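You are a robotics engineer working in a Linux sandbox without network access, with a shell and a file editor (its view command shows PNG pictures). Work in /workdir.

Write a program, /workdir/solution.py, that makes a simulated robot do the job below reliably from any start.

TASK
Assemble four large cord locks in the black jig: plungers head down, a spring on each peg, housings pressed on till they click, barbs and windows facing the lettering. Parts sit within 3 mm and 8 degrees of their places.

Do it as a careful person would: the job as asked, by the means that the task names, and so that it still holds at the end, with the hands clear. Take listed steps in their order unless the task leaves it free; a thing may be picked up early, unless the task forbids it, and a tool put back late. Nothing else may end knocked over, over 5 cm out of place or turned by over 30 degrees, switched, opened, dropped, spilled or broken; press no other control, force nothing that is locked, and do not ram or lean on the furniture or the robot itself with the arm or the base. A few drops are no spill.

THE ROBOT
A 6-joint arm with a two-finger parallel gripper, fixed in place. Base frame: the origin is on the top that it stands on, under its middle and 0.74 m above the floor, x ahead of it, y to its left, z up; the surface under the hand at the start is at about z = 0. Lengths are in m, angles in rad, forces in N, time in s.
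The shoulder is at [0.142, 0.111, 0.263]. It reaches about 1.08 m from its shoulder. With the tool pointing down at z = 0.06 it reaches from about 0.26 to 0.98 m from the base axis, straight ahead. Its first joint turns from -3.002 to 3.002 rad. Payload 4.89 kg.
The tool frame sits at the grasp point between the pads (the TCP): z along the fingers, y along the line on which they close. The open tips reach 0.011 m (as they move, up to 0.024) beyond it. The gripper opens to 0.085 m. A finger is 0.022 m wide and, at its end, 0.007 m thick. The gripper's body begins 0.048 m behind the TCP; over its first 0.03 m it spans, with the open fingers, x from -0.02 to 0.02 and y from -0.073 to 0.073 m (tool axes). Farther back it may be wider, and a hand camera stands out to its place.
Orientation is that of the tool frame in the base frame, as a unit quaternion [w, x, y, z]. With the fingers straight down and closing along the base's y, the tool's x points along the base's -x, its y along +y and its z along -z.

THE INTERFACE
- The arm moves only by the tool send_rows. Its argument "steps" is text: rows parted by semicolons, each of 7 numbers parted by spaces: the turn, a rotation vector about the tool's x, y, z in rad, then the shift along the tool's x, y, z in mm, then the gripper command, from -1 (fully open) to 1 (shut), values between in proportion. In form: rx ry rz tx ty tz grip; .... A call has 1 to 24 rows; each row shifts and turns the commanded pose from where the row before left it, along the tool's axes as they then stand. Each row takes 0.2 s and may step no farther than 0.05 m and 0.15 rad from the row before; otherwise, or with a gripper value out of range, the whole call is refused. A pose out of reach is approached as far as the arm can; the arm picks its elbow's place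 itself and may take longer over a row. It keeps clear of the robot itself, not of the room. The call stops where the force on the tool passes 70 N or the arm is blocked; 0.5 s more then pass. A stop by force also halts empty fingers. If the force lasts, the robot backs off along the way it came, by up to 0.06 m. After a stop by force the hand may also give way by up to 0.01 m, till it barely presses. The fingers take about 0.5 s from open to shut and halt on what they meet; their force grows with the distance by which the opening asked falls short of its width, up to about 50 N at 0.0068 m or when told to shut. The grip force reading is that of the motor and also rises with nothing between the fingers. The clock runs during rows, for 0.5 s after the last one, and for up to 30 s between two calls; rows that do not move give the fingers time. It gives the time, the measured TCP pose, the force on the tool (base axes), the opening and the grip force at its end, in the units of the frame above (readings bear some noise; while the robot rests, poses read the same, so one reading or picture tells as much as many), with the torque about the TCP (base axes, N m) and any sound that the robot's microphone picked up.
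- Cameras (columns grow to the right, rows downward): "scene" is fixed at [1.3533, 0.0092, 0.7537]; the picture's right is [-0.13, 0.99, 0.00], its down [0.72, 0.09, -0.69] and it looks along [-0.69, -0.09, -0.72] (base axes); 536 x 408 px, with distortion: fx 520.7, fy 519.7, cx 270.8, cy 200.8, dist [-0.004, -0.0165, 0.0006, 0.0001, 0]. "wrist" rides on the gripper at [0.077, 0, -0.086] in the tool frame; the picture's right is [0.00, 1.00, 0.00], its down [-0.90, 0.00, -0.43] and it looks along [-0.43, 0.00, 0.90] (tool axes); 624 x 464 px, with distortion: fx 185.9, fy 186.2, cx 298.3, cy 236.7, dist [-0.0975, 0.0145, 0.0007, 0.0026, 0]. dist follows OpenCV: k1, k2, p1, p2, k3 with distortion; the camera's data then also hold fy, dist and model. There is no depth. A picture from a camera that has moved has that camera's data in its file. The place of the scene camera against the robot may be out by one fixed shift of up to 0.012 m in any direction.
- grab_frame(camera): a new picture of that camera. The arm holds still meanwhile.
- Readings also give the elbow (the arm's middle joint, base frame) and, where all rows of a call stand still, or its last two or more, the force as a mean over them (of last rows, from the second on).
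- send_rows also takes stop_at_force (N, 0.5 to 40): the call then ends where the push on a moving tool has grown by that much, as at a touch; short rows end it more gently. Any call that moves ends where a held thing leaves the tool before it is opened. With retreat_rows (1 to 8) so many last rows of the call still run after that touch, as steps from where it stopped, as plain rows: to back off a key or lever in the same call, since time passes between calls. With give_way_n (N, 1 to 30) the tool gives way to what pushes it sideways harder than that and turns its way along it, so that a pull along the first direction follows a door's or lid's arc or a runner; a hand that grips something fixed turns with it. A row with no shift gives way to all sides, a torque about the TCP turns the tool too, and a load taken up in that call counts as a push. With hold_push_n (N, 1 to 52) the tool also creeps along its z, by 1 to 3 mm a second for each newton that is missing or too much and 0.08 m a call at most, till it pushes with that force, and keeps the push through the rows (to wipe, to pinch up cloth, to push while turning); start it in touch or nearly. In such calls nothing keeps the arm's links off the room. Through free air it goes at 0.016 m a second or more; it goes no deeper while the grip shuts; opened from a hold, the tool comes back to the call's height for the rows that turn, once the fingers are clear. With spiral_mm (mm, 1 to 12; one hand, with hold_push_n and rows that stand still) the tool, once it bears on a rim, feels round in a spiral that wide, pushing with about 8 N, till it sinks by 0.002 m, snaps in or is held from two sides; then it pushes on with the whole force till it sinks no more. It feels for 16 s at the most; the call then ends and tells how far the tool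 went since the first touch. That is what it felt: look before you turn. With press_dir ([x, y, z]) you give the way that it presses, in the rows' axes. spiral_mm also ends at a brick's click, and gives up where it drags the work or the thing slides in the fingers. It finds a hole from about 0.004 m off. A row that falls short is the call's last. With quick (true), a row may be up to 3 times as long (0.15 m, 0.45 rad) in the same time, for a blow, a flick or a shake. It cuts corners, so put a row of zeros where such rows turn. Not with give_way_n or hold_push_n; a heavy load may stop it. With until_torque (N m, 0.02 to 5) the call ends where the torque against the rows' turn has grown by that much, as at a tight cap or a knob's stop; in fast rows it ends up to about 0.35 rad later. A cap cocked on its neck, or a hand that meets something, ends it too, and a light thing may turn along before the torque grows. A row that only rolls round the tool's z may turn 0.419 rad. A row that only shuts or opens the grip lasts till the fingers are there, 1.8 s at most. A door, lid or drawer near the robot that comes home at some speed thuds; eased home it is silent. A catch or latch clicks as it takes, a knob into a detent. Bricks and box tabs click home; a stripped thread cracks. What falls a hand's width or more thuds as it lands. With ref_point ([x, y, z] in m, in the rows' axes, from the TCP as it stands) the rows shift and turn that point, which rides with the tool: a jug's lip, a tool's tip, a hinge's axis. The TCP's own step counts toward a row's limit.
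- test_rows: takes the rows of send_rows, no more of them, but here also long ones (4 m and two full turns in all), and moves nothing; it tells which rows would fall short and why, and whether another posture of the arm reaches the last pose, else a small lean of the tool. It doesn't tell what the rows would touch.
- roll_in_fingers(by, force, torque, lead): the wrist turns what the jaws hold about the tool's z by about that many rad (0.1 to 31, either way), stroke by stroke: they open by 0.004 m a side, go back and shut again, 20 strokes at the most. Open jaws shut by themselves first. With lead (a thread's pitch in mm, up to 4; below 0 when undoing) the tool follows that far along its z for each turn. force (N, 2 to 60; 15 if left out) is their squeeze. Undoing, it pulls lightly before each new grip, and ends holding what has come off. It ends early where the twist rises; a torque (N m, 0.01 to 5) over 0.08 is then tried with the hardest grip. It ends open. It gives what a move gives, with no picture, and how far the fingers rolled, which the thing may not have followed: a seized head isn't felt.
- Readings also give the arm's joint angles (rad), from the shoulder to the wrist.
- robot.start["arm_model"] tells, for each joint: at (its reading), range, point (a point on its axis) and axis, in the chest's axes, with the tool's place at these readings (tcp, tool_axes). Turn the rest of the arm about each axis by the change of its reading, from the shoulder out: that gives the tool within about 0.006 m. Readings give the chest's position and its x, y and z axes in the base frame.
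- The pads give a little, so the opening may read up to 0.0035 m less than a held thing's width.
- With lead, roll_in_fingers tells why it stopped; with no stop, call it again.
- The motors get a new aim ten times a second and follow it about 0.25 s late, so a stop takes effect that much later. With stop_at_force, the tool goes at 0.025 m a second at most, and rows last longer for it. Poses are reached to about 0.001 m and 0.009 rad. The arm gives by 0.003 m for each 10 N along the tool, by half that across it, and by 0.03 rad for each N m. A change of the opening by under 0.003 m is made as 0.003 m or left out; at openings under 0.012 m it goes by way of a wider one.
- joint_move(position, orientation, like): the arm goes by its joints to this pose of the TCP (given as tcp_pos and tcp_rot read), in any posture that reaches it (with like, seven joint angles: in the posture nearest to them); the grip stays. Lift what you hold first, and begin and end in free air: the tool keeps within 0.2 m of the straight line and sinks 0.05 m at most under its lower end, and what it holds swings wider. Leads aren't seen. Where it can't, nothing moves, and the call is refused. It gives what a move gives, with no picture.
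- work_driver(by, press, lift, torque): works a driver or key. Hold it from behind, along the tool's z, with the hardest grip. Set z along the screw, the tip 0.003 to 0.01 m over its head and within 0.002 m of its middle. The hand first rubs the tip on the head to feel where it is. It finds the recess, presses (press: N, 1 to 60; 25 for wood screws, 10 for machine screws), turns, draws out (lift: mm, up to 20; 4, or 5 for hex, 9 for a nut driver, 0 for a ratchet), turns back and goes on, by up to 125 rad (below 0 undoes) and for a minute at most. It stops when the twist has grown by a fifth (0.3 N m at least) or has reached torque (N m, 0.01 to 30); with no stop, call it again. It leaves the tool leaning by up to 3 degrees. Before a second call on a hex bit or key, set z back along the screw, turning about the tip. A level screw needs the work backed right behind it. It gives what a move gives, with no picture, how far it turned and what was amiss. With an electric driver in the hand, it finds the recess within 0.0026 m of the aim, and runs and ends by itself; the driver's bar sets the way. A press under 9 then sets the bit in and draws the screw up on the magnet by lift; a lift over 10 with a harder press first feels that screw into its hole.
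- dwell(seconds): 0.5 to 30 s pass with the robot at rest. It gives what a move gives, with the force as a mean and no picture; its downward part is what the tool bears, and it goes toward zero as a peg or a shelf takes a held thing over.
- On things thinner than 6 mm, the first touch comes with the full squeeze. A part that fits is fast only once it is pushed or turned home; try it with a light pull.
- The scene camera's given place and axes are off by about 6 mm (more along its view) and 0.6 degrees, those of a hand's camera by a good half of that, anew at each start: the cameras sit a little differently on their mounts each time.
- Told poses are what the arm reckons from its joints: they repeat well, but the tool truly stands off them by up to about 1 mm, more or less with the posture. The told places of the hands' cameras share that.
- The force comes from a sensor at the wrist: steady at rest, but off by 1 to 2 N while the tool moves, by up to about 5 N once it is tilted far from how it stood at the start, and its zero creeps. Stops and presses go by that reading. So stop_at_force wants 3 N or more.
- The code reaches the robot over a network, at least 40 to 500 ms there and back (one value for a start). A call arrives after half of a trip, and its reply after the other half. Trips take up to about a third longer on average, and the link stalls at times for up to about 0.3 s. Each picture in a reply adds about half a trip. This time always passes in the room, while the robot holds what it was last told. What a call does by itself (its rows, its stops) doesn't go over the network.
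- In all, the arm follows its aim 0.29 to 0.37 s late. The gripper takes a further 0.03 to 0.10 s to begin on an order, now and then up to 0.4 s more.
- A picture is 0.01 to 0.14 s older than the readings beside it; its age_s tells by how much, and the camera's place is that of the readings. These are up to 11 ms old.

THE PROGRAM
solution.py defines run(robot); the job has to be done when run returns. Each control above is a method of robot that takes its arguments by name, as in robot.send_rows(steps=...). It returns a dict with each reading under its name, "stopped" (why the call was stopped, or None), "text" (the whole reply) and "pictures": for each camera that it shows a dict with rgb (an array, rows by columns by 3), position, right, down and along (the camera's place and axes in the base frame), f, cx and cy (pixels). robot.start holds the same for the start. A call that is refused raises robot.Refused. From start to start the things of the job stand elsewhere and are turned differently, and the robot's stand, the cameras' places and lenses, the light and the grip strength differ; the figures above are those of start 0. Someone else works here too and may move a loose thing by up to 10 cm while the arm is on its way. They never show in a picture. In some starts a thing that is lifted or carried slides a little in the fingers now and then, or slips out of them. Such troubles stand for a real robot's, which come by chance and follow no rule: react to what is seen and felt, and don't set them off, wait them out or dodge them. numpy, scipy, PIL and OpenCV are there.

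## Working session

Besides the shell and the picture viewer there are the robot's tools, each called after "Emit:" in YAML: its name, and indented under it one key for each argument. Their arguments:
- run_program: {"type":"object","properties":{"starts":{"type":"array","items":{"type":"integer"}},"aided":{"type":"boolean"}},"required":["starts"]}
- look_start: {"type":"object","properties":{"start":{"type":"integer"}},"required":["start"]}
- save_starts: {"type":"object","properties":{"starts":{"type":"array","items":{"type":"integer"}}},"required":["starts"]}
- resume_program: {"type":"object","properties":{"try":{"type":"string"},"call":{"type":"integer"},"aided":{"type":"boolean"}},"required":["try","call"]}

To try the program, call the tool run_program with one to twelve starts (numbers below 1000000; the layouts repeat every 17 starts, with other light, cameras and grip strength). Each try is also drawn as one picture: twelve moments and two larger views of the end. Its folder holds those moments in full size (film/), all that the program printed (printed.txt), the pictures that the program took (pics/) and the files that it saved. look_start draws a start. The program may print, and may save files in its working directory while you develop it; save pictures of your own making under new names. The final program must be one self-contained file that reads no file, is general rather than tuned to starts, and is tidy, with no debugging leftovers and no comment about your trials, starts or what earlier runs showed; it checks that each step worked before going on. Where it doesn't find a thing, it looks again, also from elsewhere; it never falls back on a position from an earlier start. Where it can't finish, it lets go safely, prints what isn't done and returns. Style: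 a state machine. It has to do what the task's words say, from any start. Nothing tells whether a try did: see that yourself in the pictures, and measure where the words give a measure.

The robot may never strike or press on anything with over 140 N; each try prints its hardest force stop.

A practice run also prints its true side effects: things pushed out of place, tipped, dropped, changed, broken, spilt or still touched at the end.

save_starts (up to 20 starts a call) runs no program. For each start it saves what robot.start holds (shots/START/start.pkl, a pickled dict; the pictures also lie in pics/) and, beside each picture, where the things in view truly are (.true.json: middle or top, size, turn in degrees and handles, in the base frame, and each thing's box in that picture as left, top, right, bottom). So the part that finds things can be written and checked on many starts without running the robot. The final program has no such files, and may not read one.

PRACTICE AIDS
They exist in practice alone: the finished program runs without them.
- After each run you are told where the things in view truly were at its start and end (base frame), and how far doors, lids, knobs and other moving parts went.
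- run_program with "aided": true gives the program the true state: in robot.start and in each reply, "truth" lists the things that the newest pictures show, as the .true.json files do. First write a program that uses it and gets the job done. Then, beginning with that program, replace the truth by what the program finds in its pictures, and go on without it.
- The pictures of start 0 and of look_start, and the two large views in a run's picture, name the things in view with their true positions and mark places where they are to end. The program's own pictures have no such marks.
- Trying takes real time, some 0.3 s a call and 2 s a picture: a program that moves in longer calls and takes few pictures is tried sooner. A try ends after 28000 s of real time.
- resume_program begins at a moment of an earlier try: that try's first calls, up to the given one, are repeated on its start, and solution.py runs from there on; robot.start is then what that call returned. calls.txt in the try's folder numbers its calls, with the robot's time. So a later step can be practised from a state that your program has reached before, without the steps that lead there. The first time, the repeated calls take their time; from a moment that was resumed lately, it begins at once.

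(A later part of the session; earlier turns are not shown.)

```bash
cd /workdir && cat src/i_hands.py
```

```text
# ---------------------------------------------------------------- handling the parts

OVERHANG = 0.016


class Worker(Scout):
    """Picks parts up, sets them down and fits them."""

    def __init__(self, robot):
        super().__init__(robot)
        self.load = None

    def check_load(self):
        part, grasp = self.load
        if not -2 * MM < self.arm.width - grasp.width < 1.6 * MM:
            raise Setback(f"the {part.shape.name} is not in the fingers as it should be")

    def still_there(self, part):
        view = self.snap()
        seen = fit_pose(part.shape, part.pose, [view], spread_of(3, 0.2, 1, 8), boxes=self.bench.boxes())
        return seen.agreement > 0.25 and np.linalg.norm(seen.place - part.place) < 2.5 * MM

    def feel_ground(self, part, tool):
        """Lowers the fingers onto what the part rests on. Gives how much higher that is than thought."""
        arm = self.arm
        touched = arm.feel(raised(tool, part.ground - 2.5 * MM - underside(tool, arm.opening)), 3)
        excess = underside(arm.pose, arm.opening) - part.ground if touched else 0.0
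        if excess > 1.8 * MM:
            raise Setback("the fingers do not reach the ground")
        return excess

    def pick(self, part, grasp):
        arm, tool = self.arm, grasp.tool(part.pose)
        hover = nudge(tool, np.r_[grasp.away * 0.035, 0, 0, 0])
        self.set_fingers(grasp.opening)
        self.travel(hover)
        if part.shape is not SPRING and not self.still_there(part):
            raise Setback(f"the {part.shape.name} has moved")
        self.bench.failed_picks.append(tool)
        if not arm.settle(hover) or arm.feel(tool, 4, stride=2 * MM) > 1.5 * MM:
            raise Setback("something is in the way of the fingers")
        if underside(tool, grasp.width) < part.ground + 2 * MM:
            tool = raised(tool, self.feel_ground(part, tool))
            if part.shape is not SPRING or slant(-tool[:3, 2]) < 20 * DEG:  # a spring would roll under a raised corner
                arm.settle(tool)
        miss = gap(arm.pose, tool)[:3] @ tool[:3, :3]
        grasp.held = shift(miss[0], 0, miss[2]) @ grasp.held
        arm.set_opening(0.0)
        self.load = part, grasp
        self.check_load()
        self.bench.loose.remove(part)
        arm.stride = arm.LOADED_STRIDE
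        arm.move(nudge(arm.aim, np.r_[grasp.away * 0.02, 0, 0, 0]))
        self.check_load()
        self.bench.failed_picks.pop()

    def carry_to(self, tool):
        self.travel(tool, OVERHANG)
        self.check_load()

    def release(self):
        arm, (_, grasp) = self.arm, self.load
        arm.set_opening(grasp.opening)
        self.load, arm.stride = None, arm.FREE_STRIDE
        arm.back_off(EZ, 0.04)

    def set_down(self, target, leeway=0.012):
        """Lowers the held part till it touches, and lets go if that is within the leeway above the table."""
        arm, (part, grasp) = self.arm, self.load
        tool = grasp.tool(target)
        self.bench.used_spots = np.r_[self.bench.used_spots, [target[:3, 3]]]
        self.carry_to(raised(tool, 0.035))
        left = arm.feel(raised(tool, 6 * MM), 3, stride=2 * MM)
        self.check_load()
        if left + 6 * MM > leeway:
            self.bench.spots = self.bench.spots[apart(self.bench.spots, target[:3, 3]) > 0.08]
            raise Setback("the free spot is taken")
        if not left:
            arm.feel(raised(tool, -5 * MM), 3)
        self.check_load()
        self.release()
        part.pose, part.ground, part.merit, part.passed_over = target, 0.0, 0.8, False
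        self.bench.loose.append(part)

    def drag(self, part, tool, way):
        """Presses lightly on a part's top with shut fingers, and draws it along."""
        arm = self.arm
        self.set_fingers(0.0)
        self.travel(raised(tool, 0.03))
        if not 0 < arm.feel(raised(tool, -4 * MM), 3, stride=1.5 * MM) < 9 * MM:
            raise Setback(f"the {part.shape.name} is not felt where it was seen")
        arm.push(4, way)
        arm.back_off(EZ, 0.04)
        part.pose, part.merit = shift(*way) @ part.pose, SURE

    def seat(self, target):
        """Lowers the held part into its place, feeling around for it where it stops short."""
        arm, (part, grasp) = self.arm, self.load
        shape, tool = part.shape, grasp.tool(target)
        self.carry_to(raised(tool, shape.entry + 8 * MM))
        for offset in shape.search:
            goal = shift(*target[:3, :2] @ offset * MM) @ tool
            if not arm.settle(raised(goal, shape.entry)):
                raise Setback("stopped above the jig")
            left = arm.feel(raised(goal, -2 * MM), shape.seat_force, stride=1.25 * MM)
            self.check_load()
            if left - 2 * MM < shape.seat_play:
                self.release()
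                return
        raise Setback(f"the {shape.name} does not go in")

    def sits_well(self, part, seat):
        """Whether a part is in its seat. A spring is felt for; the others are measured, and must face the lettering."""
        if part.shape is SPRING:
            part.agreement = float(abs(self.touch_top(part)) < 3 * MM)
            self.arm.back_off(EZ, 0.03)
            return part.agreement > 0
        views, boxes, foot = [], self.bench.jig.boxes(), shift(0, 0, SLOT_FLOOR - seat[2, 3])
        guesses = [seat @ foot @ turn(EX * lean) @ inverse(foot) for lean in (0, SLOT_PLAY, -SLOT_PLAY)]
        for leans in part.shape.looks:
            views += self.views_around(seat, leans)
            fits = [fit_pose(part.shape, guess, views, spread_of(2, 2, 8, 8), (4, 3, 2, 1.5, 1, 1), boxes) for guess in guesses]
            seen = max(fits, key=lambda fit: fit.agreement)
            if read_marks(seen, views, boxes) > 1.2 and seen.agreement > 0.4:
                break
        part.pose, part.agreement = seen.pose, seen.agreement
        return part.seen_within(seat, 2.2 * MM, 6 * DEG)

    def touch_top(self, part):
        """Feels down on a part with shut fingers. Gives how much higher than its top they stop."""
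        arm, top = self.arm, part.place[2] + part.shape.half[2]
        tool = tool_pose(np.r_[part.place[:2], top + tip_reach(0)], self.handy_yaw(self.bench.jig.pose))
        self.set_fingers(0.0)
        self.travel(raised(tool, 0.028))
        if not arm.feel(raised(tool, 0.012), 4, stride=4 * MM):
            arm.settle(raised(tool, 8 * MM))
            arm.feel(raised(tool, -4 * MM), 3)
        return underside(arm.pose, 0.0) - top

    def press(self, seat):
        """Presses on the housing in this seat, harder and harder, till it clicks."""
        arm, before = self.arm, self.arm.snaps
        if abs(self.touch_top(Thing(HOUSING, seat))) < 3 * MM:
            for force in (20, 32, 44, 52, 52):
                if arm.snaps == before:
                    arm.push(force)
            arm.ease_off()
        arm.back_off(EZ, 0.04)
        return arm.snaps > before

    def straighten(self, seat):
        """Shuts the fingers on the housing in this seat, so that its lock stands upright, and opens them again."""
        arm, thickness = self.arm, 2 * HOUSING.half[1]
        tool = tool_pose(seat[:3, 3] + EZ * (tip_reach(thickness) - 4 * MM), self.handy_yaw(seat))
        self.set_fingers(thickness + 0.02)
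        self.travel(raised(tool, 0.035))
        if not arm.settle(raised(tool, 0.024)) or arm.feel(tool, 4, stride=2 * MM) > 1.5 * MM:
            raise Setback("something is in the way of the fingers")
        for opening in (0.0, thickness + 0.02):
            arm.set_opening(opening)
        arm.back_off(EZ, 0.04)

    def free_hand(self):
        """Gets the hand clear and empty; what it still holds is set down on the table."""
        arm = self.arm
        if self.load and (self.load[0] in self.bench.loose or arm.width < 2 * MM):
            self.release()
        arm.back_off(EZ, max(0.005, TRAVEL_HEIGHT + OVERHANG - underside(arm.aim, arm.opening)))
        if self.load:
            part, grasp = self.load
            grasp.width, grasp.opening = arm.width, arm.width + 12 * MM
            rest = min(part.shape.rests(), key=lambda rest: slant(-grasp.tool(rest)[:3, 2])
                       + (not stands_clear(grasp.tool(rest), grasp.width, -2 * MM)))
            target = self.bench.free_place(Thing(part.shape, arm.pose @ grasp.held), grasp, rest)
            self.set_down(part.pose if target is None else target, leeway=0.03)

    def let_go(self):
        """Lowers what the hand holds till it touches, opens, and draws back."""
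        if self.load:
            self.arm.feel(raised(self.arm.aim, -underside(self.arm.aim, self.arm.opening)), 3, stride=2 * MM)
            self.release()
        self.arm.back_off(EZ, 0.08)
```

```bash
cd /workdir && cat src/b_arm.py src/j_job.py
```

```text
# ---------------------------------------------------------------- the arm

FULL_OPENING = 0.085
CAMERA_IN_TOOL = shift(0.077, 0.0, -0.086) @ turn(-EY * 0.4449) @ turn(EZ * np.pi / 2)


def tip_reach(opening):
    """How far the fingertips stand beyond the TCP: they swing forward as they close."""
    return np.interp(opening, [0.0, 0.02, 0.045, 0.06, 0.075, 0.085], [0.0243, 0.024, 0.0218, 0.019, 0.015, 0.0113])


def hand_boxes(tool, opening, margin=0.0):
    """The pads, the links behind them and the palm."""
    inner, tip = opening / 2, tip_reach(opening)
    spans = [((0.020, -0.040, -0.150), (0.040, -0.047))]
    for side in (1, -1):
        spans += [((0.011, side * inner, tip - 0.0375), (side * (inner + 0.007), tip)),
                  ((0.0113, side * (inner + 0.003), tip - 0.050), (side * (inner + 0.0135), tip - 0.0055)),
                  ((0.020, side * (inner / 2 + 0.005), -0.095), (side * (inner * 0.55 + 0.050), tip - 0.040))]
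    boxes = [Box(tool, (-x, y0, z0), (x, y1, z1)) for (x, y0, z0), (y1, z1) in spans]
    for box in boxes:
        box.half += margin
    return boxes


@lru_cache
def hand_bulk(opening):
    """All that can touch something, as boxes in the tool frame and their corners."""
    wrist = (-0.0375, -0.045, -0.16), (0.0375, 0.045, -0.078)
    camera = (0.02, -0.03, -0.125), (0.10, 0.03, -0.075)
    stub = (-0.056, -0.016, -0.108), (-0.03, 0.016, -0.078)
    boxes = hand_boxes(np.eye(4), opening) + [Box(np.eye(4), *span) for span in (wrist, camera, stub)]
    return boxes, np.concatenate([box.corners() for box in boxes])


def underside(tool, opening):
    """The height of the hand's lowest point."""
    return tool[2, 3] + (hand_bulk(opening)[1] @ tool[2, :3]).min()


class Linkage:
    """Where the arm's links stand for a tool pose, in its elbow-up posture."""
    UPPER_ARM, FOREARM, SIDE_STEP, WRIST_LINK, WRIST_ACROSS, HAND = 0.425, 0.392, 0.134, 0.1, 0.127, 0.242
    ROLL_LIMIT = 3.0

    def __init__(self, start):
        self.shoulder = np.add(start["chest position"], start["arm_model"]["point"][0])

    def _wrist(self, pose):
        centre = pose[:3, 3] - self.HAND * pose[:3, 2]
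        out = centre - self.shoulder
        pan = np.arctan2(out[1], out[0]) - np.arcsin(min(1.0, self.SIDE_STEP / np.hypot(*out[:2])))
        side = np.array([-np.sin(pan), np.cos(pan), 0.0])
        return centre, side, unit(np.cross(pose[:3, 2], side))

    def roll(self, pose):
        """The last joint's angle."""
        link = self._wrist(pose)[2]
        return np.arctan2(link @ pose[:3, 1], -link @ pose[:3, 0])

    def _joints(self, pose):
        centre, side, link = self._wrist(pose)
        knuckle = centre - self.WRIST_LINK * link
        wrist = knuckle - self.WRIST_ACROSS * side
        return centre, knuckle, wrist, side

    def spare_reach(self, pose):
        centre, knuckle, wrist, _ = self._joints(pose)
        span = np.linalg.norm(wrist - self.shoulder)
        inmost = min(np.hypot(*point[:2]) for point in (pose[:3, 3], centre, knuckle))
        return min(self.UPPER_ARM + self.FOREARM - span, span - 0.25, inmost - 0.26)

    def reaches(self, pose):
        return self.spare_reach(pose) > 6 * MM and abs(self.roll(pose)) < self.ROLL_LIMIT

    def spheres(self, pose):
        """Centres and radii of spheres that cover the wrist and the forearm."""
        centre, knuckle, wrist, side = self._joints(pose)
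        out = wrist - self.shoulder
        span = np.linalg.norm(out)
        along = (self.UPPER_ARM ** 2 - self.FOREARM ** 2 + span ** 2) / (2 * span)
        rise = np.sqrt(max(self.UPPER_ARM ** 2 - along ** 2, 0.0))
        elbow = self.shoulder + along * out / span + rise * unit(np.cross(out, side))
        axis, link = pose[:3, 2], unit(centre - knuckle)
        centres = [centre + 0.08 * axis, centre + 0.04 * axis, centre, centre - 0.03 * axis,
                   centre - 0.05 * link, knuckle, knuckle - 0.03 * link, knuckle - 0.06 * side,
                   wrist, wrist - 0.02 * side]
        centres += [wrist + share * (elbow - wrist) for share in (0.12, 0.24, 0.36, 0.5)]
        return np.array(centres), np.full(len(centres), 0.05)

    def path(self, start, end):
        """Poses along a straight line; the hand rolls the way that its last joint allows."""
        swing = np.cross(start[:3, 2], end[:3, 2])
        swing = unit(swing) * np.arctan2(np.linalg.norm(swing), start[:3, 2] @ end[:3, 2])
        travel = end[:3, 3] - start[:3, 3]
        first, last = self.roll(start), self.roll(end)
        pan = np.arccos(np.clip(self._wrist(start)[1] @ self._wrist(end)[1], -1, 1))
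        turning = np.linalg.norm(swing) + abs(last - first) + pan
        count = int(max(np.linalg.norm(travel) / 0.04, turning / 0.13)) + 1
        poses = []
        for share in np.arange(1, count + 1) / count:
            pose = nudge(start, share * np.r_[travel, swing])
            poses.append(pose @ turn(EZ * (first + share * (last - first) - self.roll(pose))))
        return poses


class Arm:
    """Moves the tool by rows, and keeps track of the pose that they command."""
    FREE_STRIDE, LOADED_STRIDE = 0.042, 0.016

    def __init__(self, robot):
        self.robot = robot
        self.linkage = Linkage(robot.start)
        self.reading = robot.start
        self.aim = self.pose
        self.opening = FULL_OPENING
        self.stride = self.FREE_STRIDE
        self.snaps = 0

    @property
    def pose(self):
        w, x, y, z = self.reading["tcp_rot"]
        return frame(Rotation.from_quat([x, y, z, w]).as_matrix(), self.reading["tcp_pos"])

    @property
    def width(self):
        return self.reading["gripper_width"]

    @property
    def force(self):
        return np.array(self.reading["contact_force"])

    @property
    def fell_short(self):
        return "out of reach" in self.reading["text"]

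    def _send(self, poses, **options):
        grip = float(np.clip(1 - 2 * self.opening / FULL_OPENING, -1, 1))
        rows = []
        for before, after in zip([self.aim] + poses, poses):
            step = inverse(before) @ after
            rows.append(" ".join(f"{v:.5f}" for v in (*rotvec_of(step), *step[:3, 3] / MM, grip)))
        self.reading = self.robot.send_rows(steps="; ".join(rows), **options)
        self.snaps += "snap" in str(self.reading.get("heard"))

    def follow(self, stops, **options):
        """Runs through the poses, with rows between those that lie far apart. False if something stopped the arm."""
        poses = []
        for before, after in zip([self.aim] + stops, stops):
            step = gap(before, after)
            count = int(max(np.linalg.norm(step[:3]) / self.stride, np.linalg.norm(step[3:]) / 0.135)) + 1
            poses += [nudge(before, step * (k + 1) / count) for k in range(count)]
        for first in range(0, len(poses), 24):
            batch = poses[first:first + 24]
            self._send(batch, **options)
            if self.reading["stopped"] or self.fell_short:
                self.aim = self.pose
                return False
            miss = gap(batch[-1], self.pose)
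            size = max(np.linalg.norm(miss[:3]) / MM, np.linalg.norm(miss[3:]) / 0.012)
            self.aim = nudge(batch[-1], np.interp(size, (0.6, 1.6), (0.3, 1.0)) * miss)
        return True

    def move(self, *goals, rest=1):
        poses, start = [], self.aim
        for goal in goals:
            poses += self.linkage.path(start, goal)
            start = goal
        return self.follow(poses + [start] * rest)

    def settle(self, goal):
        """Comes down on a pose, again if need be, till the tool stands close to it."""
        for _ in range(5):
            if not self.move(raised(goal, 4 * MM), goal, rest=2):
                return False
            if np.linalg.norm(gap(self.pose, goal)[:2]) < 0.35 * MM:
                break
        return True

    def feel(self, goal, force, stride=1 * MM):
        """Creeps straight to the goal, or up to the first touch. Gives the distance that was left."""
        start, step = self.aim, gap(self.aim, goal)
        length = np.linalg.norm(step[:3])
        count = int(length / stride) + 1
        if self.follow([nudge(start, step * (k + 1) / count) for k in range(count)], stop_at_force=force):
            return 0.0
        left = gap(self.pose, goal)[:3] @ unit(step[:3])
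        self.aim = nudge(goal, -step * left / length)
        return max(left, 1e-6)

    def push(self, force, way=np.zeros(3)):
        """Bears down with this force, going a level way meanwhile."""
        poses = [shift(*way * share) @ self.aim for share in np.arange(1, 13) / 12]
        self._send(poses, hold_push_n=force, press_dir=(-self.aim[2, :3]).tolist())
        self.aim = self.pose

    def ease_off(self):
        """Takes a downward push back slowly, so that nothing jumps."""
        self.follow([raised(self.aim, height) for height in np.arange(1, 19) * MM])

    def back_off(self, direction, distance):
        """Draws the hand straight back; the first stretch takes up what it was pressed in by."""
        start = self.aim
        for stretch in (min(distance, 0.02), distance):
            self.move(nudge(start, np.r_[direction * stretch, 0, 0, 0]))

    def set_opening(self, opening):
        self.opening = opening
        self.follow([self.aim])

    def picture(self, camera="wrist"):
        return self.robot.grab_frame(camera=camera)["pictures"][camera]


# ---------------------------------------------------------------- the job

class State(Enum):
    FIND_JIG = auto()
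    CALIBRATE = auto()
    SURVEY = auto()
    CHOOSE = auto()
    CLEAR = auto()
    INSPECT = auto()
    MOVE = auto()
    DRAG = auto()
    FIT = auto()
    CHECK = auto()
    TAKE_OFF = auto()
    PRESS = auto()
    STRAIGHTEN = auto()
    REVIEW = auto()
    RECOVER = auto()
    FINISH = auto()


class Job:
    """The state machine. Each state has a method of its name that does its step and gives the next state."""
    MOST_STEPS, MOST_SETBACKS, MOST_VAIN_SURVEYS, MOST_SQUEEZES, MOST_DRAGS = 360, 30, 4, 4, 10

    def __init__(self, robot):
        self.worker = Worker(robot)
        self.arm, self.bench = self.worker.arm, self.worker.bench
        self.troubles = (Setback, robot.Refused)
        self.calibrated = self.review_due = False
        self.lock = self.part = self.plan = None
        self.visits = []
        self.setbacks = self.vain_surveys = self.moves = self.drags = 0

    def run(self):
        state = State.FIND_JIG
        for _ in range(self.MOST_STEPS):
            if state is State.FINISH:
                break
            try:
                state = getattr(self, state.name.lower())()
            except self.troubles as trouble:
                print(f"{state.name.lower()}: {trouble}")
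                self.setbacks += 1
                state = State.RECOVER if self.setbacks <= self.MOST_SETBACKS else State.FINISH
        self.finish()

    def find_jig(self):
        if self.worker.seek_jig():
            return State.CALIBRATE
        print("The jig was not found.")
        return State.FINISH

    def calibrate(self):
        """Maps the table, and measures the jig together with the camera's place on the hand."""
        worker, jig = self.worker, self.bench.jig
        views = worker.overview(wide=False)
        worker.map_obstacles(views)
        close = worker.jig_views()
        worker.calibrate_on(views + close, (10, 8, 6, 4, 3, 2, 1.5))
        for _ in range(2):
            worker.map_table(views)
            worker.calibrate_on(views + close, (3, 2, 1.5, 1, 1))
        worker.note_fixtures(views)
        jig.pose = jig.pose @ shift(slot_offset(jig, close))
        if lettering_contrast(jig, close) < 0:
            jig.pose = jig.pose @ turn(EZ * np.pi)
        self.calibrated = True
        return State.CHOOSE

    def survey(self):
        """Maps the table anew, with close views of doubtful locks. After vain surveys it looks harder."""
        worker = self.worker
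        views = worker.overview(wide=self.vain_surveys not in (0, 2))
        views += worker.lock_views([lock for lock in self.bench.locks if lock.doubtful or self.vain_surveys > 1])
        if self.vain_surveys > 2:
            worker.fixtures = 0.0
        if self.vain_surveys > 3:
            worker.fixed_bulk = False
        worker.thorough = self.vain_surveys > 1
        worker.map_table(views)
        return State.CHOOSE

    def promise(self, part):
        """A find counts for less the more often it was looked at, and if it lies far from the jig."""
        visits = sum(apart(part.place, place) < 0.015 for place in self.visits)
        return part.merit - 0.15 * visits - max(0.0, apart(part.place, self.bench.jig.place) - 0.3)

    def choose(self):
        """Doubts are settled first. Then come all plungers, then all springs, then all housings."""
        bench = self.bench
        locks = [lock for lock in bench.locks if not lock.done and not lock.given_up]
        if self.review_due:
            return State.REVIEW
        if not locks:
            return State.FINISH
        lock = self.lock = min(locks, key=lambda lock: (not lock.doubtful, bool(lock.lacking), len(lock.parts)))
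        if lock.clicked:
            return State.CHECK
        parts = sorted((part for part in bench.loose if not part.passed_over), key=self.promise, reverse=True)
        in_the_way = [part for part in parts if self.promise(part) > 0.1 and bench.lies_on(lock, part)]
        if in_the_way:
            self.part, lock.doubtful = in_the_way[0], True
            return State.CLEAR
        if lock.doubtful:
            return State.CHECK
        if not lock.lacking:
            return State.PRESS
        shape = lock.lacking[0]
        wanted = ([part for part in parts if part.shape is shape]
                  + [part for part in parts if SPRING not in (shape, part.shape) and part.merit < SURE])
        if wanted:
            self.part = wanted[0]
            return State.INSPECT
        self.vain_surveys += 1
        if self.vain_surveys <= self.MOST_VAIN_SURVEYS:
            return State.SURVEY
        print(f"No further {shape.name} was found that could be taken.")
        lock.given_up = True
        return State.CHOOSE

    def look_at_part(self):
        """Looks closely at the chosen part. What stays unclear there is passed over till the next survey."""
        expected = self.part
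        self.visits.append(expected.place)
        self.part = self.worker.inspect(expected)
        if self.part is None and expected.merit > SURE:
            raise Setback(f"the {expected.shape.name} is not where it was seen")
        for part in self.bench.loose:
            if part.merit < SURE and apart(part.place, expected.place) < SAME_PLACE:
                part.passed_over = True
        return self.part

    def plan_removal(self, may_drag):
        """Plans to carry the chosen part to a free spot, or else to drag it. Gives the state for that, or None."""
        self.plan = self.bench.plan_move(self.part)
        if self.plan:
            return State.MOVE
        self.plan = may_drag and self.drags < self.MOST_DRAGS and self.bench.plan_drag(self.part)
        return State.DRAG if self.plan else None

    def clear(self):
        """Plans to remove a part that is in the way. What proves to be nothing no longer bars the lock."""
        bench, part = self.bench, self.look_at_part()
        removal = part and self.plan_removal(may_drag=bench.lies_on(self.lock, part))
        if removal:
            for other in bench.loose:
                other.passed_over = False
            return removal
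        if part:
            part.passed_over = True
        else:
            bench.loose = [other for other in bench.loose if other.merit > LIKELY or not bench.lies_on(self.lock, other)]
        return State.CHOOSE

    def inspect(self):
        """Looks closely at the chosen part, and plans how to handle it."""
        bench, part = self.bench, self.look_at_part()
        if part is None or part.shape is not self.lock.lacking[0]:
            return State.CHOOSE
        self.plan = bench.plan_fitting(part, bench.seat(self.lock, part.shape))
        if self.plan:
            return State.FIT
        removal = self.plan_removal(may_drag=self.vain_surveys > 0)
        if removal:
            return removal
        part.passed_over = True
        neighbours = [other for other in bench.loose
                      if apart(other.place, part.place) < 0.06 and not other.passed_over and not bench.on_pin(other)]
        self.part = min(neighbours, key=lambda other: apart(other.place, part.place), default=None)
        return State.CLEAR if self.part else State.CHOOSE

    def move(self):
        """Sets the part down on a free spot, upright if that can be."""
        self.moves += 1
        if self.moves % 5 == 0:
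            raise Setback("moving parts about does not help")
        grasp, target = self.plan
        self.worker.pick(self.part, grasp)
        self.worker.set_down(target)
        wanted = not self.lock.doubtful and self.part.shape in self.lock.lacking[:1]
        return State.INSPECT if wanted else State.CHOOSE

    def drag(self):
        """Draws a part out of a place where the fingers cannot get round it."""
        self.drags += 1
        self.worker.drag(self.part, *self.plan)
        return State.CHOOSE

    def fit(self):
        """Puts the part on the lock. Once it has been over its seat it may be there, whatever goes wrong."""
        (grasp, target), lock = self.plan, self.lock
        self.moves = 0
        self.worker.pick(self.part, grasp)
        snaps = self.arm.snaps
        try:
            self.worker.seat(target)
        finally:
            if apart((self.arm.pose @ grasp.held)[:3, 3], target[:3, 3]) < 0.03:
                lock.parts.append(Thing(self.part.shape, target))
                lock.doubtful = True
                lock.clicked = self.part.shape is HOUSING and self.arm.snaps > snaps
        self.vain_surveys = 0
        return State.CHOOSE

    def check(self):
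        """Makes sure that the parts of the lock sit in their places, the right way round."""
        lock = self.lock
        for part in lock.showing:
            seat = self.bench.seat(lock, part.shape)
            if not self.worker.sits_well(part, seat):
                leans = part.shape is HOUSING and part.seen_within(seat, 5 * MM, 1.4 * SLOT_PLAY)
                return State.STRAIGHTEN if lock.clicked or leans and not lock.squeezes else State.TAKE_OFF
        lock.doubtful = False
        return State.TAKE_OFF if lock.vain_presses == 2 and not lock.clicked else State.CHOOSE

    def take_off(self):
        """Plans to take the top part off the lock again; if it was not seen there, it has to be sought."""
        bench, part = self.bench, self.lock.parts.pop()
        self.lock.doubtful, self.lock.vain_presses = True, 0
        part.ground = bench.ground_under(part)
        self.part, self.plan = part, part.agreement > 0.4 and bench.plan_move(part)
        if not self.plan:
            raise Setback(f"the {part.shape.name} does not sit as it should")
        bench.loose.append(part)
        return State.MOVE

    def press(self):
        """Presses the housing home."""
        lock = self.lock
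        lock.clicked = self.worker.press(self.bench.seat(lock, HOUSING))
        lock.doubtful = True
        lock.vain_presses += not lock.clicked
        self.review_due = all(lock.clicked for lock in self.bench.locks)
        return State.CHOOSE

    def straighten(self):
        """Stands a lock upright that has tipped within the play of its slot."""
        lock = self.lock
        lock.squeezes += 1
        lock.given_up = lock.squeezes > self.MOST_SQUEEZES
        if not lock.given_up:
            self.worker.straighten(self.bench.seat(lock, HOUSING))
        return State.CHOOSE

    def review(self):
        """Has all locks checked once more, at the end and after a mishap, since something may have touched them."""
        self.review_due = False
        for lock in self.bench.locks:
            lock.doubtful |= bool(lock.parts)
        return State.CHOOSE

    def recover(self):
        self.review_due = True
        self.worker.free_hand()
        return State.SURVEY if self.calibrated else State.FIND_JIG

    def finish(self):
        for step in (self.worker.free_hand, self.worker.let_go):
            try:
                step()
            except self.troubles as trouble:
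                print(f"finish: {trouble}")
        for number, lock in enumerate(self.bench.locks, 1):
            if not lock.clicked:
                print(f"Not done: lock {number} lacks {', '.join(shape.name for shape in lock.lacking) or 'the click'}.")
            elif lock.doubtful:
                print(f"Not done: lock {number} was not seen to stand straight.")


def run(robot):
    Job(robot).run()
```

```bash
cd /workdir && cat src/g_plan.py; cat dev/x_spring.py
```

```text
# ---------------------------------------------------------------- planning among the things

TRAVEL_HEIGHT = 0.065
STEEPEST_TOOL = 62 * DEG
DRAG_LENGTH = 0.045
AMPLE_ROOM = 4 * MM


@dataclass
class Grasp:
    """A way to hold a part: its pose in the tool frame, and from where the hand comes."""
    held: np.ndarray
    width: float
    away: np.ndarray
    cost: float
    opening: float = 0.0

    def tool(self, part_pose):
        return part_pose @ inverse(self.held)


def grasp_at(part, grip, side, pitch, across, depth):
    """The grip's point lies so far across the pads and so far behind their tips. None if that is too near their edge."""
    closing = side * part.pose[:3, :3] @ grip.axis
    down = unit(closing * closing[2] - EZ)
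    tool = (frame(np.c_[np.cross(closing, down), closing, down], carry(part.pose, grip.point))
            @ turn(EY * pitch) @ shift(-across, 0, depth - tip_reach(grip.width)))
    held = inverse(tool) @ part.pose
    stagger = np.abs(held[:3, :3] @ grip.stagger)
    margin = min(depth - stagger[2], 11 * MM - abs(across) - stagger[0])
    if margin < grip.margin:
        return None
    cost = grip.cost + 2.0 * grip.margin / margin + 0.02 * abs(across) / MM + 0.5 * slant(-tool[:3, 2])
    return Grasp(held, grip.width, unit(-down - grip.slope * across / (11 * MM) * tool[:3, 0]), cost)


def straight_grasps(part):
    """The grasps from straight above by which an upright part goes into the jig."""
    grip = part.shape.grips[0]
    return [grasp_at(part, grip, side, 0.0, 0.0, grip.depths[0]) for side in (1, -1)]


def all_grasps(part):
    grasps = []
    for grip, side in product(part.shape.grips, (1, -1)):
        if abs(part.pose[2, :3] @ grip.axis) > 0.8:
            continue
        for pitch in np.array([0, 12, 25, 35, 45, 55, -12, -25, -35, -45, -55]) * DEG:
            for across, depth in product(np.array([0, 3, 5, 6.5, 8, 9.2, 10, -3, -5, -6.5, -8, -9.2, -10]) * MM, grip.depths):
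                grasp = grasp_at(part, grip, side, pitch, across, depth)
                if grasp and stands_clear(grasp.tool(part.pose), grip.width, part.ground + 0.35 * MM):
                    grasps.append(grasp)
    return grasps


def stands_clear(tool, opening, height):
    return slant(-tool[:3, 2]) < STEEPEST_TOOL and underside(tool, opening) > height


def set_down_options(part, rests):
    """Cost, grasp and index of the rest, for the grasps that can set the part down in one of these attitudes."""
    options = []
    for grasp, (index, rest) in product(all_grasps(part), enumerate(rests)):
        tool = grasp.tool(rest)
        if stands_clear(tool, grasp.width, -1.3 * MM) and stands_clear(tool, grasp.width + 12 * MM, -1.3 * MM):
            drop = max(0.0, 0.5 - underside(tool, grasp.width) / MM)
            options.append((grasp.cost + 0.25 * drop + 0.5 * slant(-tool[:3, 2]), grasp, index))
    return sorted(options, key=lambda option: option[0])


def onward_grasps(part):
    """The grasps by which a part that rests so is best taken next."""
    if part.upright:
        return straight_grasps(part)
    options = set_down_options(part, part.shape.upright()) or set_down_options(part, part.shape.flat())
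    return [grasp for _, grasp, _ in options[:2]]


def for_any_twin(part, planner):
    """Plans for one twin of the part's pose after the other; the part keeps the first for which there is a plan."""
    pose = part.pose
    for twin in part.shape.twins:
        part.pose = pose @ twin
        plan = planner()
        if plan:
            return plan
    part.pose = pose
    return None


class Bench:
    """What is known to stand on the table, and the room that it leaves the arm."""

    def __init__(self, linkage):
        self.linkage = linkage
        self.jig = None
        self.locks = [Lock(slot) for slot in SLOTS]
        self.racks, self.loose, self.walls, self.failed_picks, self.bumps = [], [], [], [], []
        self.clutter = self.spots = self.used_spots = np.zeros((0, 3))
        self.bulk_map = None

    def bulk_distance(self, points):
        """How far these points lie from the nearest bulky thing."""
        plan, distances = self.bulk_map
        return sample(distances, plan.cells(points))

    @property
    def blocks(self):
        return [self.jig, *self.racks] if self.jig else []

    @property
    def fitted(self):
        return [part for lock in self.locks for part in lock.parts]

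    @property
    def checked(self):
        return [part for lock in self.locks if lock.clicked or not lock.doubtful for part in lock.parts]

    @property
    def spring_rack(self):
        return next((rack for rack in self.racks if rack.shape is SPRING_RACK), None)

    def pins(self):
        """The poses of springs on the rack's pins."""
        rack = self.spring_rack
        return [rack.pose @ on_table(x, 0, np.pi / 2, SPRING_RACK.size[2] + SPRING.half[2]) for x in PINS] if rack else []

    def on_pin(self, spring):
        return any(apart(spring.place, pin[:3, 3]) < 3 * MM for pin in self.pins())

    def seat(self, lock, shape):
        """Where a part belongs: the plunger in the slot, the others over the plunger as it was measured."""
        place = carry(self.jig.pose, (lock.slot, 0, 0)) if shape is PLUNGER else lock.parts[0].place
        return on_table(*place[:2], heading(self.jig.pose), shape.seat_height)

    def lies_on(self, lock, part):
        """Whether a loose part reaches into the space above a lock's slot."""
        space = Box(self.jig.pose @ shift(lock.slot), (-0.026, -0.017, 0.023), (0.026, 0.017, 0.08))
        return space.distance(part.points()).min() < 0

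    def boxes(self):
        return [box for block in self.blocks for box in block.boxes()]

    def floor(self, plan):
        """The height of the surface in each cell."""
        heights = np.zeros(plan.shape)
        for block in self.blocks:
            heights[block.boxes()[0].distance(plan.at(1 * MM)) < 0] = block.shape.size[2]
        return heights

    def floors_near(self, point, margin):
        """The heights of the surfaces that something near this point may rest on."""
        near = [block for block in self.blocks if block.boxes()[0].distance(np.r_[point[:2], 5 * MM]) < margin]
        return [0.0] + [floor for block in near for floor in block.shape.floors]

    def ground_under(self, part):
        lowest = part.points()[:, 2].min()
        return max([0.0] + [floor for floor in self.floors_near(part.place, 2 * MM) if floor < lowest + 2 * MM])

    def open_table(self, plan, margin):
        """The cells around the jig and in the arm's range that keep this margin from bulky things."""
        return np.all([self.bulk_distance(plan.points) > margin + 5 * MM, np.linalg.norm(plan.points, axis=-1) > 0.27,
                       apart(plan.points, self.jig.place) < 0.42, *(wall.distance(plan.points) > 0 for wall in self.walls)], 0)

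    def cloud(self, without=None):
        things = [thing for thing in self.blocks + self.loose + self.fitted if thing is not without]
        return np.concatenate([self.clutter, *(thing.points() for thing in things)])

    def surroundings(self, part):
        """The points that a hand may meet at a part: neither its ground nor what is inside it. Locks count as larger."""
        grown = [carry(other.pose, other.shape.skin * (1 + 1 * MM / other.shape.half)) for other in self.fitted]
        cloud = np.concatenate([self.cloud(without=part), *grown])
        cloud = cloud[(apart(cloud, part.place) < 0.3) & (cloud[:, 2] > part.ground + 0.5 * MM)]
        return cloud[~part.shape.solid(carry(inverse(part.pose), cloud))]

    def room(self, tool, opening, cloud):
        """The hand's least distance from the things, up to 30 mm; below zero where the arm cannot stand so."""
        if not self.linkage.reaches(tool) or any(apart(tool[:3, 3], bump) < 0.03 and tool[2, 3] < bump[2] + 0.025 for bump in self.bumps):
            return -1.0
        boxes, corners = hand_bulk(opening)
        centres, radii = self.linkage.spheres(tool)
        lowest_link = (centres[:, 2] - radii).min()
        room = min(30 * MM, lowest_link - 0.035)
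        for wall in self.walls:
            room = min(room, wall.distance(carry(tool, corners)).min() - 6 * MM, (wall.distance(centres) - radii).min() - 0.015)
        cloud = cloud[cloud[:, 2] > underside(tool, opening) - room]
        tall = cloud[cloud[:, 2] > lowest_link - 0.01 - room]
        if len(tall):
            room = min(room, (np.linalg.norm(tall - centres[:, None], axis=-1) - radii[:, None]).min() - 0.01)
        local = (cloud - tool[:3, 3]) @ tool[:3, :3]
        local = local[((local > corners.min(0) - room) & (local < corners.max(0) + room)).all(1)]
        return min([room] + [box.distance(local).min() for box in boxes if len(local)])

    def route(self, start, goal, opening, overhang):
        """Waypoints up, across and down, as low as the things on the way allow; None if there is no such way."""
        cloud = self.cloud()
        for level in TRAVEL_HEIGHT + overhang + np.array([0, 0.02, 0.05, 0.09, 0.15, 0.24]):
            ends = [raised(pose, max(0.0, level - underside(pose, opening))) for pose in (start, goal)]
            if all(underside(pose, opening) > TRAVEL_HEIGHT + overhang - 5 * MM
                   and self.room(pose, opening, cloud + EZ * overhang) > 8 * MM for pose in self.linkage.path(*ends)):
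                return [*ends, goal]
        return None

    def viewpoint(self, target, eye, yaw, lowest):
        """A tool pose that shows the target from as near to the eye as can be, the camera turned towards yaw."""
        cloud, sight = self.cloud(), eye - target
        steps = lattice((-0.6,) * 3, (0.6,) * 3, 0.15).reshape(-1, 3)
        along = steps @ unit(sight)
        strays = np.hypot(np.linalg.norm(steps - np.outer(along, unit(sight)), axis=1), np.where(along > 0, 0.5, 2) * along)
        stances = list(product(np.arange(-150, 181, 30) * DEG, np.array([0, 12, 25, 38, -12, -25, -38]) * DEG))
        axes = np.array([(tool_pose((0, 0, 0), yaw + swing, tilt) @ CAMERA_IN_TOOL)[:3, :3] for swing, tilt in stances])
        eyes = eye + steps * np.linalg.norm(sight)
        x, y, z = np.einsum("ei,sij->jes", target - eyes, axes)
        shown = (np.abs(x) < 1.05 * z) & (y > -0.8 * z) & (y < 0.02 * z)
        costs = strays[:, None] + [0.06 * abs(swing) + 0.12 * abs(tilt) for swing, tilt in stances]
        for e, s in np.argwhere(shown)[np.argsort(costs[shown])]:
            tool = frame(axes[s], eyes[e]) @ inverse(CAMERA_IN_TOOL)
            if (underside(tool, FULL_OPENING) > lowest and self.linkage.reaches(raised(tool, 0.06))
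                    and self.room(tool, FULL_OPENING, cloud) > 14 * MM):
                return tool
        return None

    def approach_room(self, part, grasp, cloud):
        """Picks the opening for a grasp, and gives the room that the hand has on its way in; less where it has failed."""
        tool = grasp.tool(part.pose)
        if not self.linkage.reaches(raised(tool, 0.08)):
            return -1.0
        rooms = {}
        closed = self.room(tool, grasp.width, cloud)
        if min(self.room(tool @ shift(slip), grasp.width, part.points()) for slip in (-1.5 * MM, 1.5 * MM)) < -0.8 * MM:
            return -1.0
        for opening in grasp.width + np.array([12, 8, 5.5]) * MM:
            if closed > -3 * MM and underside(tool, opening) > part.ground + 0.3 * MM:
                poses = [nudge(tool, np.r_[grasp.away * back, 0, 0, 0]) for back in (0, 0.012, 0.035)]
                rooms[opening] = min(closed, *(self.room(pose, opening, cloud) for pose in poses),
                                     1 * MM + self.room(tool, opening, part.points()))
        grasp.opening = max(rooms, key=rooms.get, default=0.0)
        failures = sum(np.linalg.norm((tool - failed)[:3, 3]) < 7 * MM
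                       and np.abs((tool * failed)[:3, 1:3].sum(0)).min() > np.cos(14 * DEG) for failed in self.failed_picks)
        return min(rooms.get(grasp.opening, -1.0), AMPLE_ROOM) - 2 * MM * failures

    def best_transfer(self, part, options, destination, least_room):
        """Of the options (cost, grasp, way to rest), the cheapest for which there is room at both ends."""
        cloud = self.surroundings(part)
        best, least, refused = None, np.inf, 0
        for cost, grasp, rest in sorted(options, key=lambda option: option[0])[:1200]:
            if cost >= least or refused > 12:
                break
            room = self.approach_room(part, grasp, cloud)
            cost += 0.5 * (AMPLE_ROOM - room) / MM
            if room > least_room and cost < least:
                target = destination(grasp, rest)
                if target is None:
                    refused += 1
                else:
                    best, least = (grasp, target), cost
        return best

    def free_place(self, part, grasp, rest, onward=()):
        """Where the held part can be set down in this attitude, with space all around it and for the onward grasps."""
        cloud = self.cloud(without=part)
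        distances = cKDTree(cloud[:, :2]).query(self.spots[:, :2])[0]
        uses = (apart(self.spots[:, None], self.used_spots) < 0.015).sum(1)
        costs = (apart(self.spots, part.place) + 0.5 * apart(self.spots, self.jig.place) + 0.02 * uses
                 + 8 * np.maximum(0.07 - distances, 0) + 2.5 * np.maximum(0.2 - self.bulk_distance(self.spots), 0))
        roll = self.linkage.roll(grasp.tool(part.pose))

        def roomy(grasp, target):
            return all(self.room(raised(grasp.tool(target), height), grasp.width + 12 * MM, cloud) > 10 * MM
                       for height in (0, 0.04, 0.09))

        spots = self.spots[np.argsort(costs)]
        for spot in [*spots[:12], *spots[12:200:10]]:
            targets = [on_table(*spot[:2], yaw) @ rest for yaw in np.arange(0, 360, 20) * DEG]
            for target in sorted(targets, key=lambda pose: abs(self.linkage.roll(grasp.tool(pose)) - roll / 2)):
                if roomy(grasp, target) and (not onward or any(roomy(later, target) for later in onward)):
                    return target
        return None

    def plan_set_down(self, part, rests, least_room):
        """A grasp and a free place that bring the part into one of these attitudes."""
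        onward = [onward_grasps(Thing(part.shape, rest)) for rest in rests]
        return self.best_transfer(part, set_down_options(part, rests),
                                  lambda grasp, index: self.free_place(part, grasp, rests[index], onward[index]), least_room)

    def plan_move(self, part):
        """A way to stand the part up on a free spot or, failing that, to get it there at all."""
        shape = part.shape
        for rests, least_room in ((shape.upright(), 1.5), (shape.flat(), 1.5), (shape.flat(), -1), (shape.overturned(), -1)):
            plan = rests and for_any_twin(part, lambda: self.plan_set_down(part, rests, least_room * MM))
            if plan:
                return plan
        return None

    def plan_drag(self, part):
        """A pose of the shut fingers on the part's top, and a free way along which they draw it towards the open table."""
        cloud, skin = self.surroundings(part), part.points()
        things, top = cKDTree(cloud[:, :2]), skin[skin[:, 2] > skin[:, 2].max() - 1 * MM].mean(0)

        def clearance(way):
            return min([things.query((skin + way)[:, :2])[0].min()] + [wall.distance(skin + way).min() for wall in self.walls])

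        least = min(clearance(0.0) - 1 * MM, 3 * MM)
        yaws = heading(self.jig.pose) + np.arange(0, 360, 15) * DEG
        ways = [DRAG_LENGTH * turn(EZ * yaw)[:3, 0] for yaw in yaws]
        ways = [way for way in ways if all(clearance(way * share) > least for share in np.arange(1, 10) / 9)]
        ways.sort(key=lambda way: apart(self.spots, part.place + way).min(initial=1.0) - min(clearance(way), 0.025))
        for way, tilt, yaw in product(ways[:5], np.array([0, 20, -20, 35, -35, 50, -50]) * DEG, yaws):
            tool = shift(*top) @ tool_pose((0, 0, 0), yaw, tilt) @ shift(-11 * MM * np.sign(tilt), 0, -tip_reach(0))
            if all(self.room(shift(*step) @ tool, 0.0, cloud) > 1.5 * MM
                   for step in (0 * way, way / 2, way, EZ * 0.04, way + EZ * 0.04, EZ * 0.08)):
                return tool, way
        return None

    def plan_fitting(self, part, seat):
        """A grasp and a pose that bring an upright part to its seat."""
        cloud = self.cloud(without=part)
        seats = [seat @ seat_turn for seat_turn in part.shape.seat_turns]

        def seat_with_room(grasp, seat):
            tool = grasp.tool(seat)
            roomy = all(self.room(raised(tool, height), opening, cloud) > 0.4 * MM
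                        for height, opening in ((0, grasp.width), (0, grasp.opening), (0.05, grasp.opening)))
            return seat if roomy else None

        def planner():
            options = [(grasp.cost + 0.02 * abs(self.linkage.roll(grasp.tool(seat))), grasp, seat)
                       for grasp, seat in product(straight_grasps(part), seats)]
            return part.upright and self.best_transfer(part, options, seat_with_room, 1.5 * MM)

        return part.upright and for_any_twin(part, planner)


def run(robot):
    R=G['R']=Rec(robot); G['log']=open('log.txt','w'); job=Job(R); w=job.worker; b=job.bench; arm=job.arm
    job.find_jig(); job.calibrate()
    all_=SPRING.grips; rng=np.random.default_rng(1); res={}
    def lay(p,gr):
        for _ in range(30):
            t=on_table(*b.spots[rng.choice(np.argsort(apart(b.spots,b.jig.place+np.array([-.1,.17,0])))[:25])][:2],rng.uniform(-3.1,3.1))
            for rest in SPRING.flat():
                tool=gr.tool(t@rest)
                if stands_clear(tool,gr.width,-1.3*MM) and all(b.room(raised(tool,h),gr.width+12*MM,b.cloud(p))>.01 for h in(0,.05,.09)) and abs(arm.linkage.roll(tool))<2:
                    return w.set_down(t@rest)
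        raise Setback('no lay')
    p=None
    for n in range(36):
        try:
            if p is None:
                p=w.inspect([q for q in b.loose if q.shape is SPRING and b.on_pin(q)][0]); SPRING.grips=all_
                gr,t=b.plan_set_down(p,SPRING.flat(),0); w.pick(p,gr); lay(p,gr)
            T=[t for t in (w.snap() and R.truth) if t['name']=='large lock spring' and t['centre'][2]<.012]
            if T: p.pose[:2,3]=min(T,key=lambda t:apart(p.place,np.array(t['centre'])))['centre'][:2]
            if p not in b.loose: b.loose.append(p)
            p=w.inspect(p)
            if p is None or p.upright: p=None; continue
            z,pitch,op,low=VAR[n%len(VAR)]
            base=p.pose; opts=[]
            for tw,side,sg,ac in product((np.eye(4),turn(EY*np.pi)),(1,-1),(1,-1),(1,-1)):
                p.pose=base@tw
                pt=carry(inverse(p.pose),carry(p.pose,(0,0,z*MM))-EZ*1.8*MM)/MM
                g=grasp_at(p,grip(EY,4.3,pt,[.01],0),side,sg*pitch*DEG,ac*10.99*MM,.01*MM); g.opening=op*MM; t=g.tool(p.pose)
                if underside(t,g.width)>.3*MM and slant(-g.tool(np.eye(4))[:3,2])<75*DEG and b.room(t,g.opening,b.surroundings(p))>2*MM and arm.linkage.reaches(raised(t,.08)): opts.append((abs(arm.linkage.roll(t)),g,p.pose))
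            if not opts: say('noopt'); p.pose=base; continue
            _,gr,p.pose=min(opts,key=lambda o:o[0]); tool=gr.tool(p.pose)
            hover=nudge(tool,np.r_[gr.away*.035,0,0,0]); arm.set_opening(gr.opening); w.travel(hover); arm.settle(hover); arm.feel(tool,4,stride=2*MM)
            arm.feel(raised(tool,-2.9*MM),3); ex=underside(arm.pose,gr.opening); f0=arm.force
            if not low: arm.settle(raised(tool,ex))
            elif low==2: arm.aim=arm.pose; arm.opening=gr.opening; arm._send([arm.aim]*4,hold_push_n=3,press_dir=list(-arm.pose[2,:3])); 
            u=underside(arm.pose,gr.opening); f1=arm.force
            R.tag='before%d'%n; w.snap(); T=min([t for t in R.truth if t['name']=='large lock spring'],key=lambda t:apart(p.place,np.array(t['centre'])))
            loc=carry(inverse(arm.pose),T['centre'])/MM
            arm.set_opening(0.0); wd=arm.width; f2=arm.force; st=arm.reading['stopped']; R.tag='after%d'%n; w.snap()
            w.load=p,gr; b.loose.remove(p); arm.stride=arm.LOADED_STRIDE; arm.move(raised(arm.aim,.02)); ok=int(4<arm.width/MM<6)
            say('RESULT',n,(z,pitch,op,low),ok,'w %.1f %.1f'%(wd/MM,arm.width/MM),'touch %.2f under %.2f'%(ex/MM,u/MM),'Fz',f0[2],f1[2],f2[2],'y %.1f'%loc[1],st or ''); res.setdefault((z,pitch,op,low),[]).append(ok)
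            if ok: lay(p,gr)
            else: w.release()
        except Setback as e:
            say('!!',e); w.let_go(); p=None
        except IndexError: break
    print(res); R.save(mount=w.mount.offset,jig=b.jig.pose,area=w.area,walls=[(x.pose,x.half) for x in b.walls],start={k:v for k,v in robot.start.items() if k!='pictures'})

VAR=[(4,45,16.3,0),(4,45,16.3,2),(4,28,16.3,2),(4,45,10,2)]
```

```bash
cd /workdir && ls; ls tries | tail -12; cat dev/log.py | head -80; cat dev/rec.py
```

```text
dev
mk.sh
pics
runs
shots
solution.py
src
start0
def _wrap(cls,name,before=None,after=None):
    f=getattr(cls,name)
    def g(self,*a,**k):
        if before: before(self,*a,**k)
        r=f(self,*a,**k)
        if after: after(self,r,*a,**k)
        return r
    setattr(cls,name,g)
G={}
def say(*a): print('%4d %4.0f'%(G['R'].calls,G['R'].last['t']),*a,file=G['log'],flush=True)
def near(kind,p):
    T=[t for t in G['R'].truth or [] if t['name']=='large lock '+kind]
    if not T: return 'no truth'
    t=min(T,key=lambda t:np.linalg.norm(p-t['centre'])); return 'true %s y%d t%d d%s'%(np.round(np.array(t['centre'])*1000).astype(int),t['yaw'],t['tilt'],np.round((t['centre']-p)/MM,1))
def mid(shape,pose): return carry(pose,[0,0,.0016 if shape is PLUNGER else 0])
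for n in [s.name.lower() for s in State]:
    _wrap(Job,n,before=lambda j,n=n:(setattr(G['R'],'tag','%s%d'%(n,G['R'].calls)),say('==',n,j.lock and j.bench.locks.index(j.lock),j.part and j.part.shape.name) if n not in('choose','inspect','check') else 0))
_wrap(Job,'calibrate',after=lambda j,r:say('jig',show(j.bench.jig.pose),'mount',show(j.worker.mount.offset),[(p.shape.name[0],round(float(p.merit),2)) for p in j.bench.loose]))
_wrap(Job,'calibrate',after=lambda j,r:setattr(G['R'],'ready',True))
_wrap(Job,'survey',after=lambda j,r:say([(p.shape.name[0],round(float(p.merit),2),*np.round(p.place[:2]/MM).astype(int).tolist()) for p in j.bench.loose]))
_wrap(Scout,'inspect',after=lambda w,p,_:say('insp',p.shape.name,show(p.pose),'%.2f'%p.merit,'lead %.1f'%G.get('lead',0),'gr %.0f'%(p.ground/MM),near(p.shape.name,mid(p.shape,p.pose))) if p else say('insp NONE for',_.shape.name,show(_.pose),'%.2f'%_.merit))
_rm=read_marks
def read_marks(*a): G['lead']=_rm(*a); return G['lead']
_fp=fit_pose
def fit_pose(*a,**k): G['fit']=_fp(*a,**k); return G['fit']
def _gr(w,p,g):
    t=g.tool(p.pose); say('pick w%.1f o%.1f'%(g.width/MM,g.opening/MM),'tilt %.0f'%(slant(-t[:3,2])/DEG),'camz %.2f'%t[2,0],'held',show(g.held),'under %.1f'%(underside(t,g.width)/MM))
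def _inhand(w,tag):
    if not G['R'].truth: return
    p,g=w.load; G['R'].tag='hand_'+tag; v=w.snap(); G['R'].shots[-1].update(held=g.held.copy(),kind=p.shape.name); pose=w.arm.pose@g.held
    say('  ',tag,'w %.1f'%(w.arm.width/MM),show(pose),near(p.shape.name,mid(p.shape,pose)))
_wrap(Worker,'pick',before=_gr,after=lambda w,r,p,g:_inhand(w,'lifted'))
_wrap(Worker,'carry_to',after=lambda w,r,t:_inhand(w,'carried'))
_wrap(Worker,'still_there',after=lambda w,r,p:say('   there',r,'%.2f'%G['fit'].agreement,(G['fit'].place-p.place)/MM))
_wrap(Arm,'feel',after=lambda a,r,goal,*x,**k:say('   feel left %.1f'%(r/MM),'under %.1f'%(underside(a.pose,max(a.opening,round(a.width,3)))/MM),'xy',gap(goal,a.pose)[:2]/MM,'F',a.force,a.reading.get('heard') or '') if r else 0)
_wrap(Arm,'push',after=lambda a,r,f,*w:say('   push',f,'under %.1f'%(underside(a.pose,0)/MM),a.force,a.reading.get('heard')))
_wrap(Arm,'follow',after=lambda a,r,*x,**k:say('   STOP',a.reading['stopped'],[l for l in a.reading['text'].split('\n') if 'reach' in l],'w %.1f'%(a.width/MM),a.reading.get('heard')) if not r and ('stop_at_force' not in k or 'force on the tool chang' not in str(a.reading['stopped'])) else (say('   heard',a.reading['heard']) if a.reading.get('heard') else 0))
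_wrap(Worker,'sits_well',after=lambda w,r,p,seat:say('seated',p.shape.name,r,show(inverse(seat)@p.pose),'%.2f'%p.agreement,'lead %.1f'%G['lead'],near(p.shape.name,mid(p.shape,p.pose))))
_print=print
def print(*a,**k):
    if 'file' not in k: say('!!',*a)
    _print(*a,**k)
def run(robot):
    R=G['R']=Rec(robot); G['log']=open('log.txt','w'); job=Job(R); job.MOST_SETBACKS=SETBACKS; t=time.process_time()
    try: job.run()
    finally:
        b=job.bench; print('clicked',sum(l.clicked for l in b.locks),'setbacks',job.setbacks,'cpu %d'%(time.process_time()-t))
        print('calls',R.calls,'pics',len(R.shots),'t %d'%R.last['t']); R.save(mount=job.worker.mount.offset,jig=b.jig and b.jig.pose,area=job.worker.area,walls=[(w.pose,w.half) for w in b.walls],start={k:v for k,v in robot.start.items() if k!='pictures'})
SETBACKS=14


# ---- development recorder
import pickle, time, warnings; warnings.simplefilter("ignore")
np.set_printoptions(precision=2,suppress=True,linewidth=170)
def show(p): return '[%s | %s]'%(' '.join('%.1f'%v for v in p[:3,3]/MM),' '.join('%.1f'%v for v in Rotation.from_matrix(p[:3,:3]).as_euler('ZYX',degrees=True)))
MAXCALLS=2200
class Rec:
    def __init__(s,robot):
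        s.r=robot; s.start=robot.start; s.Refused=robot.Refused; s.shots=[]; s.tag=''; s.last=robot.start; s.truth=robot.start.get('truth'); s.calls=0; s.known=[]; s.ready=False
    def send_rows(s,**k):
        if s.calls>MAXCALLS: raise RuntimeError('call cap')
        s.last=s.r.send_rows(**k); s.calls+=1; return s.last
    def grab_frame(s,**k):
        r=s.r.grab_frame(**k); s.truth=r.get('truth'); s.calls+=1
        s.shots.append(dict(name=s.tag,pic=r['pictures'][k['camera']],truth=s.truth,call=s.calls,read={a:b for a,b in s.last.items() if a not in('truth','pictures','text')}))
        for t in s.truth or []:
            if not any(n==t['name'] and np.linalg.norm(np.subtract(c,t['centre']))<.004 for n,c in s.known):
                if s.ready and not s.tag.startswith('hand') and (t['centre'][2]<.026 or 'lock' not in t['name']): say('NEW',t['name'],t['centre'],t.get('yaw'),t.get('tilt'))
                s.known.append((t['name'],t['centre']))
        return r
    def __getattr__(s,n): return getattr(s.r,n)
    def save(s,**extra): pickle.dump(dict(shots=s.shots,**extra),open('data.pkl','wb'))ls: cannot access 'tries': No such file or directory
```

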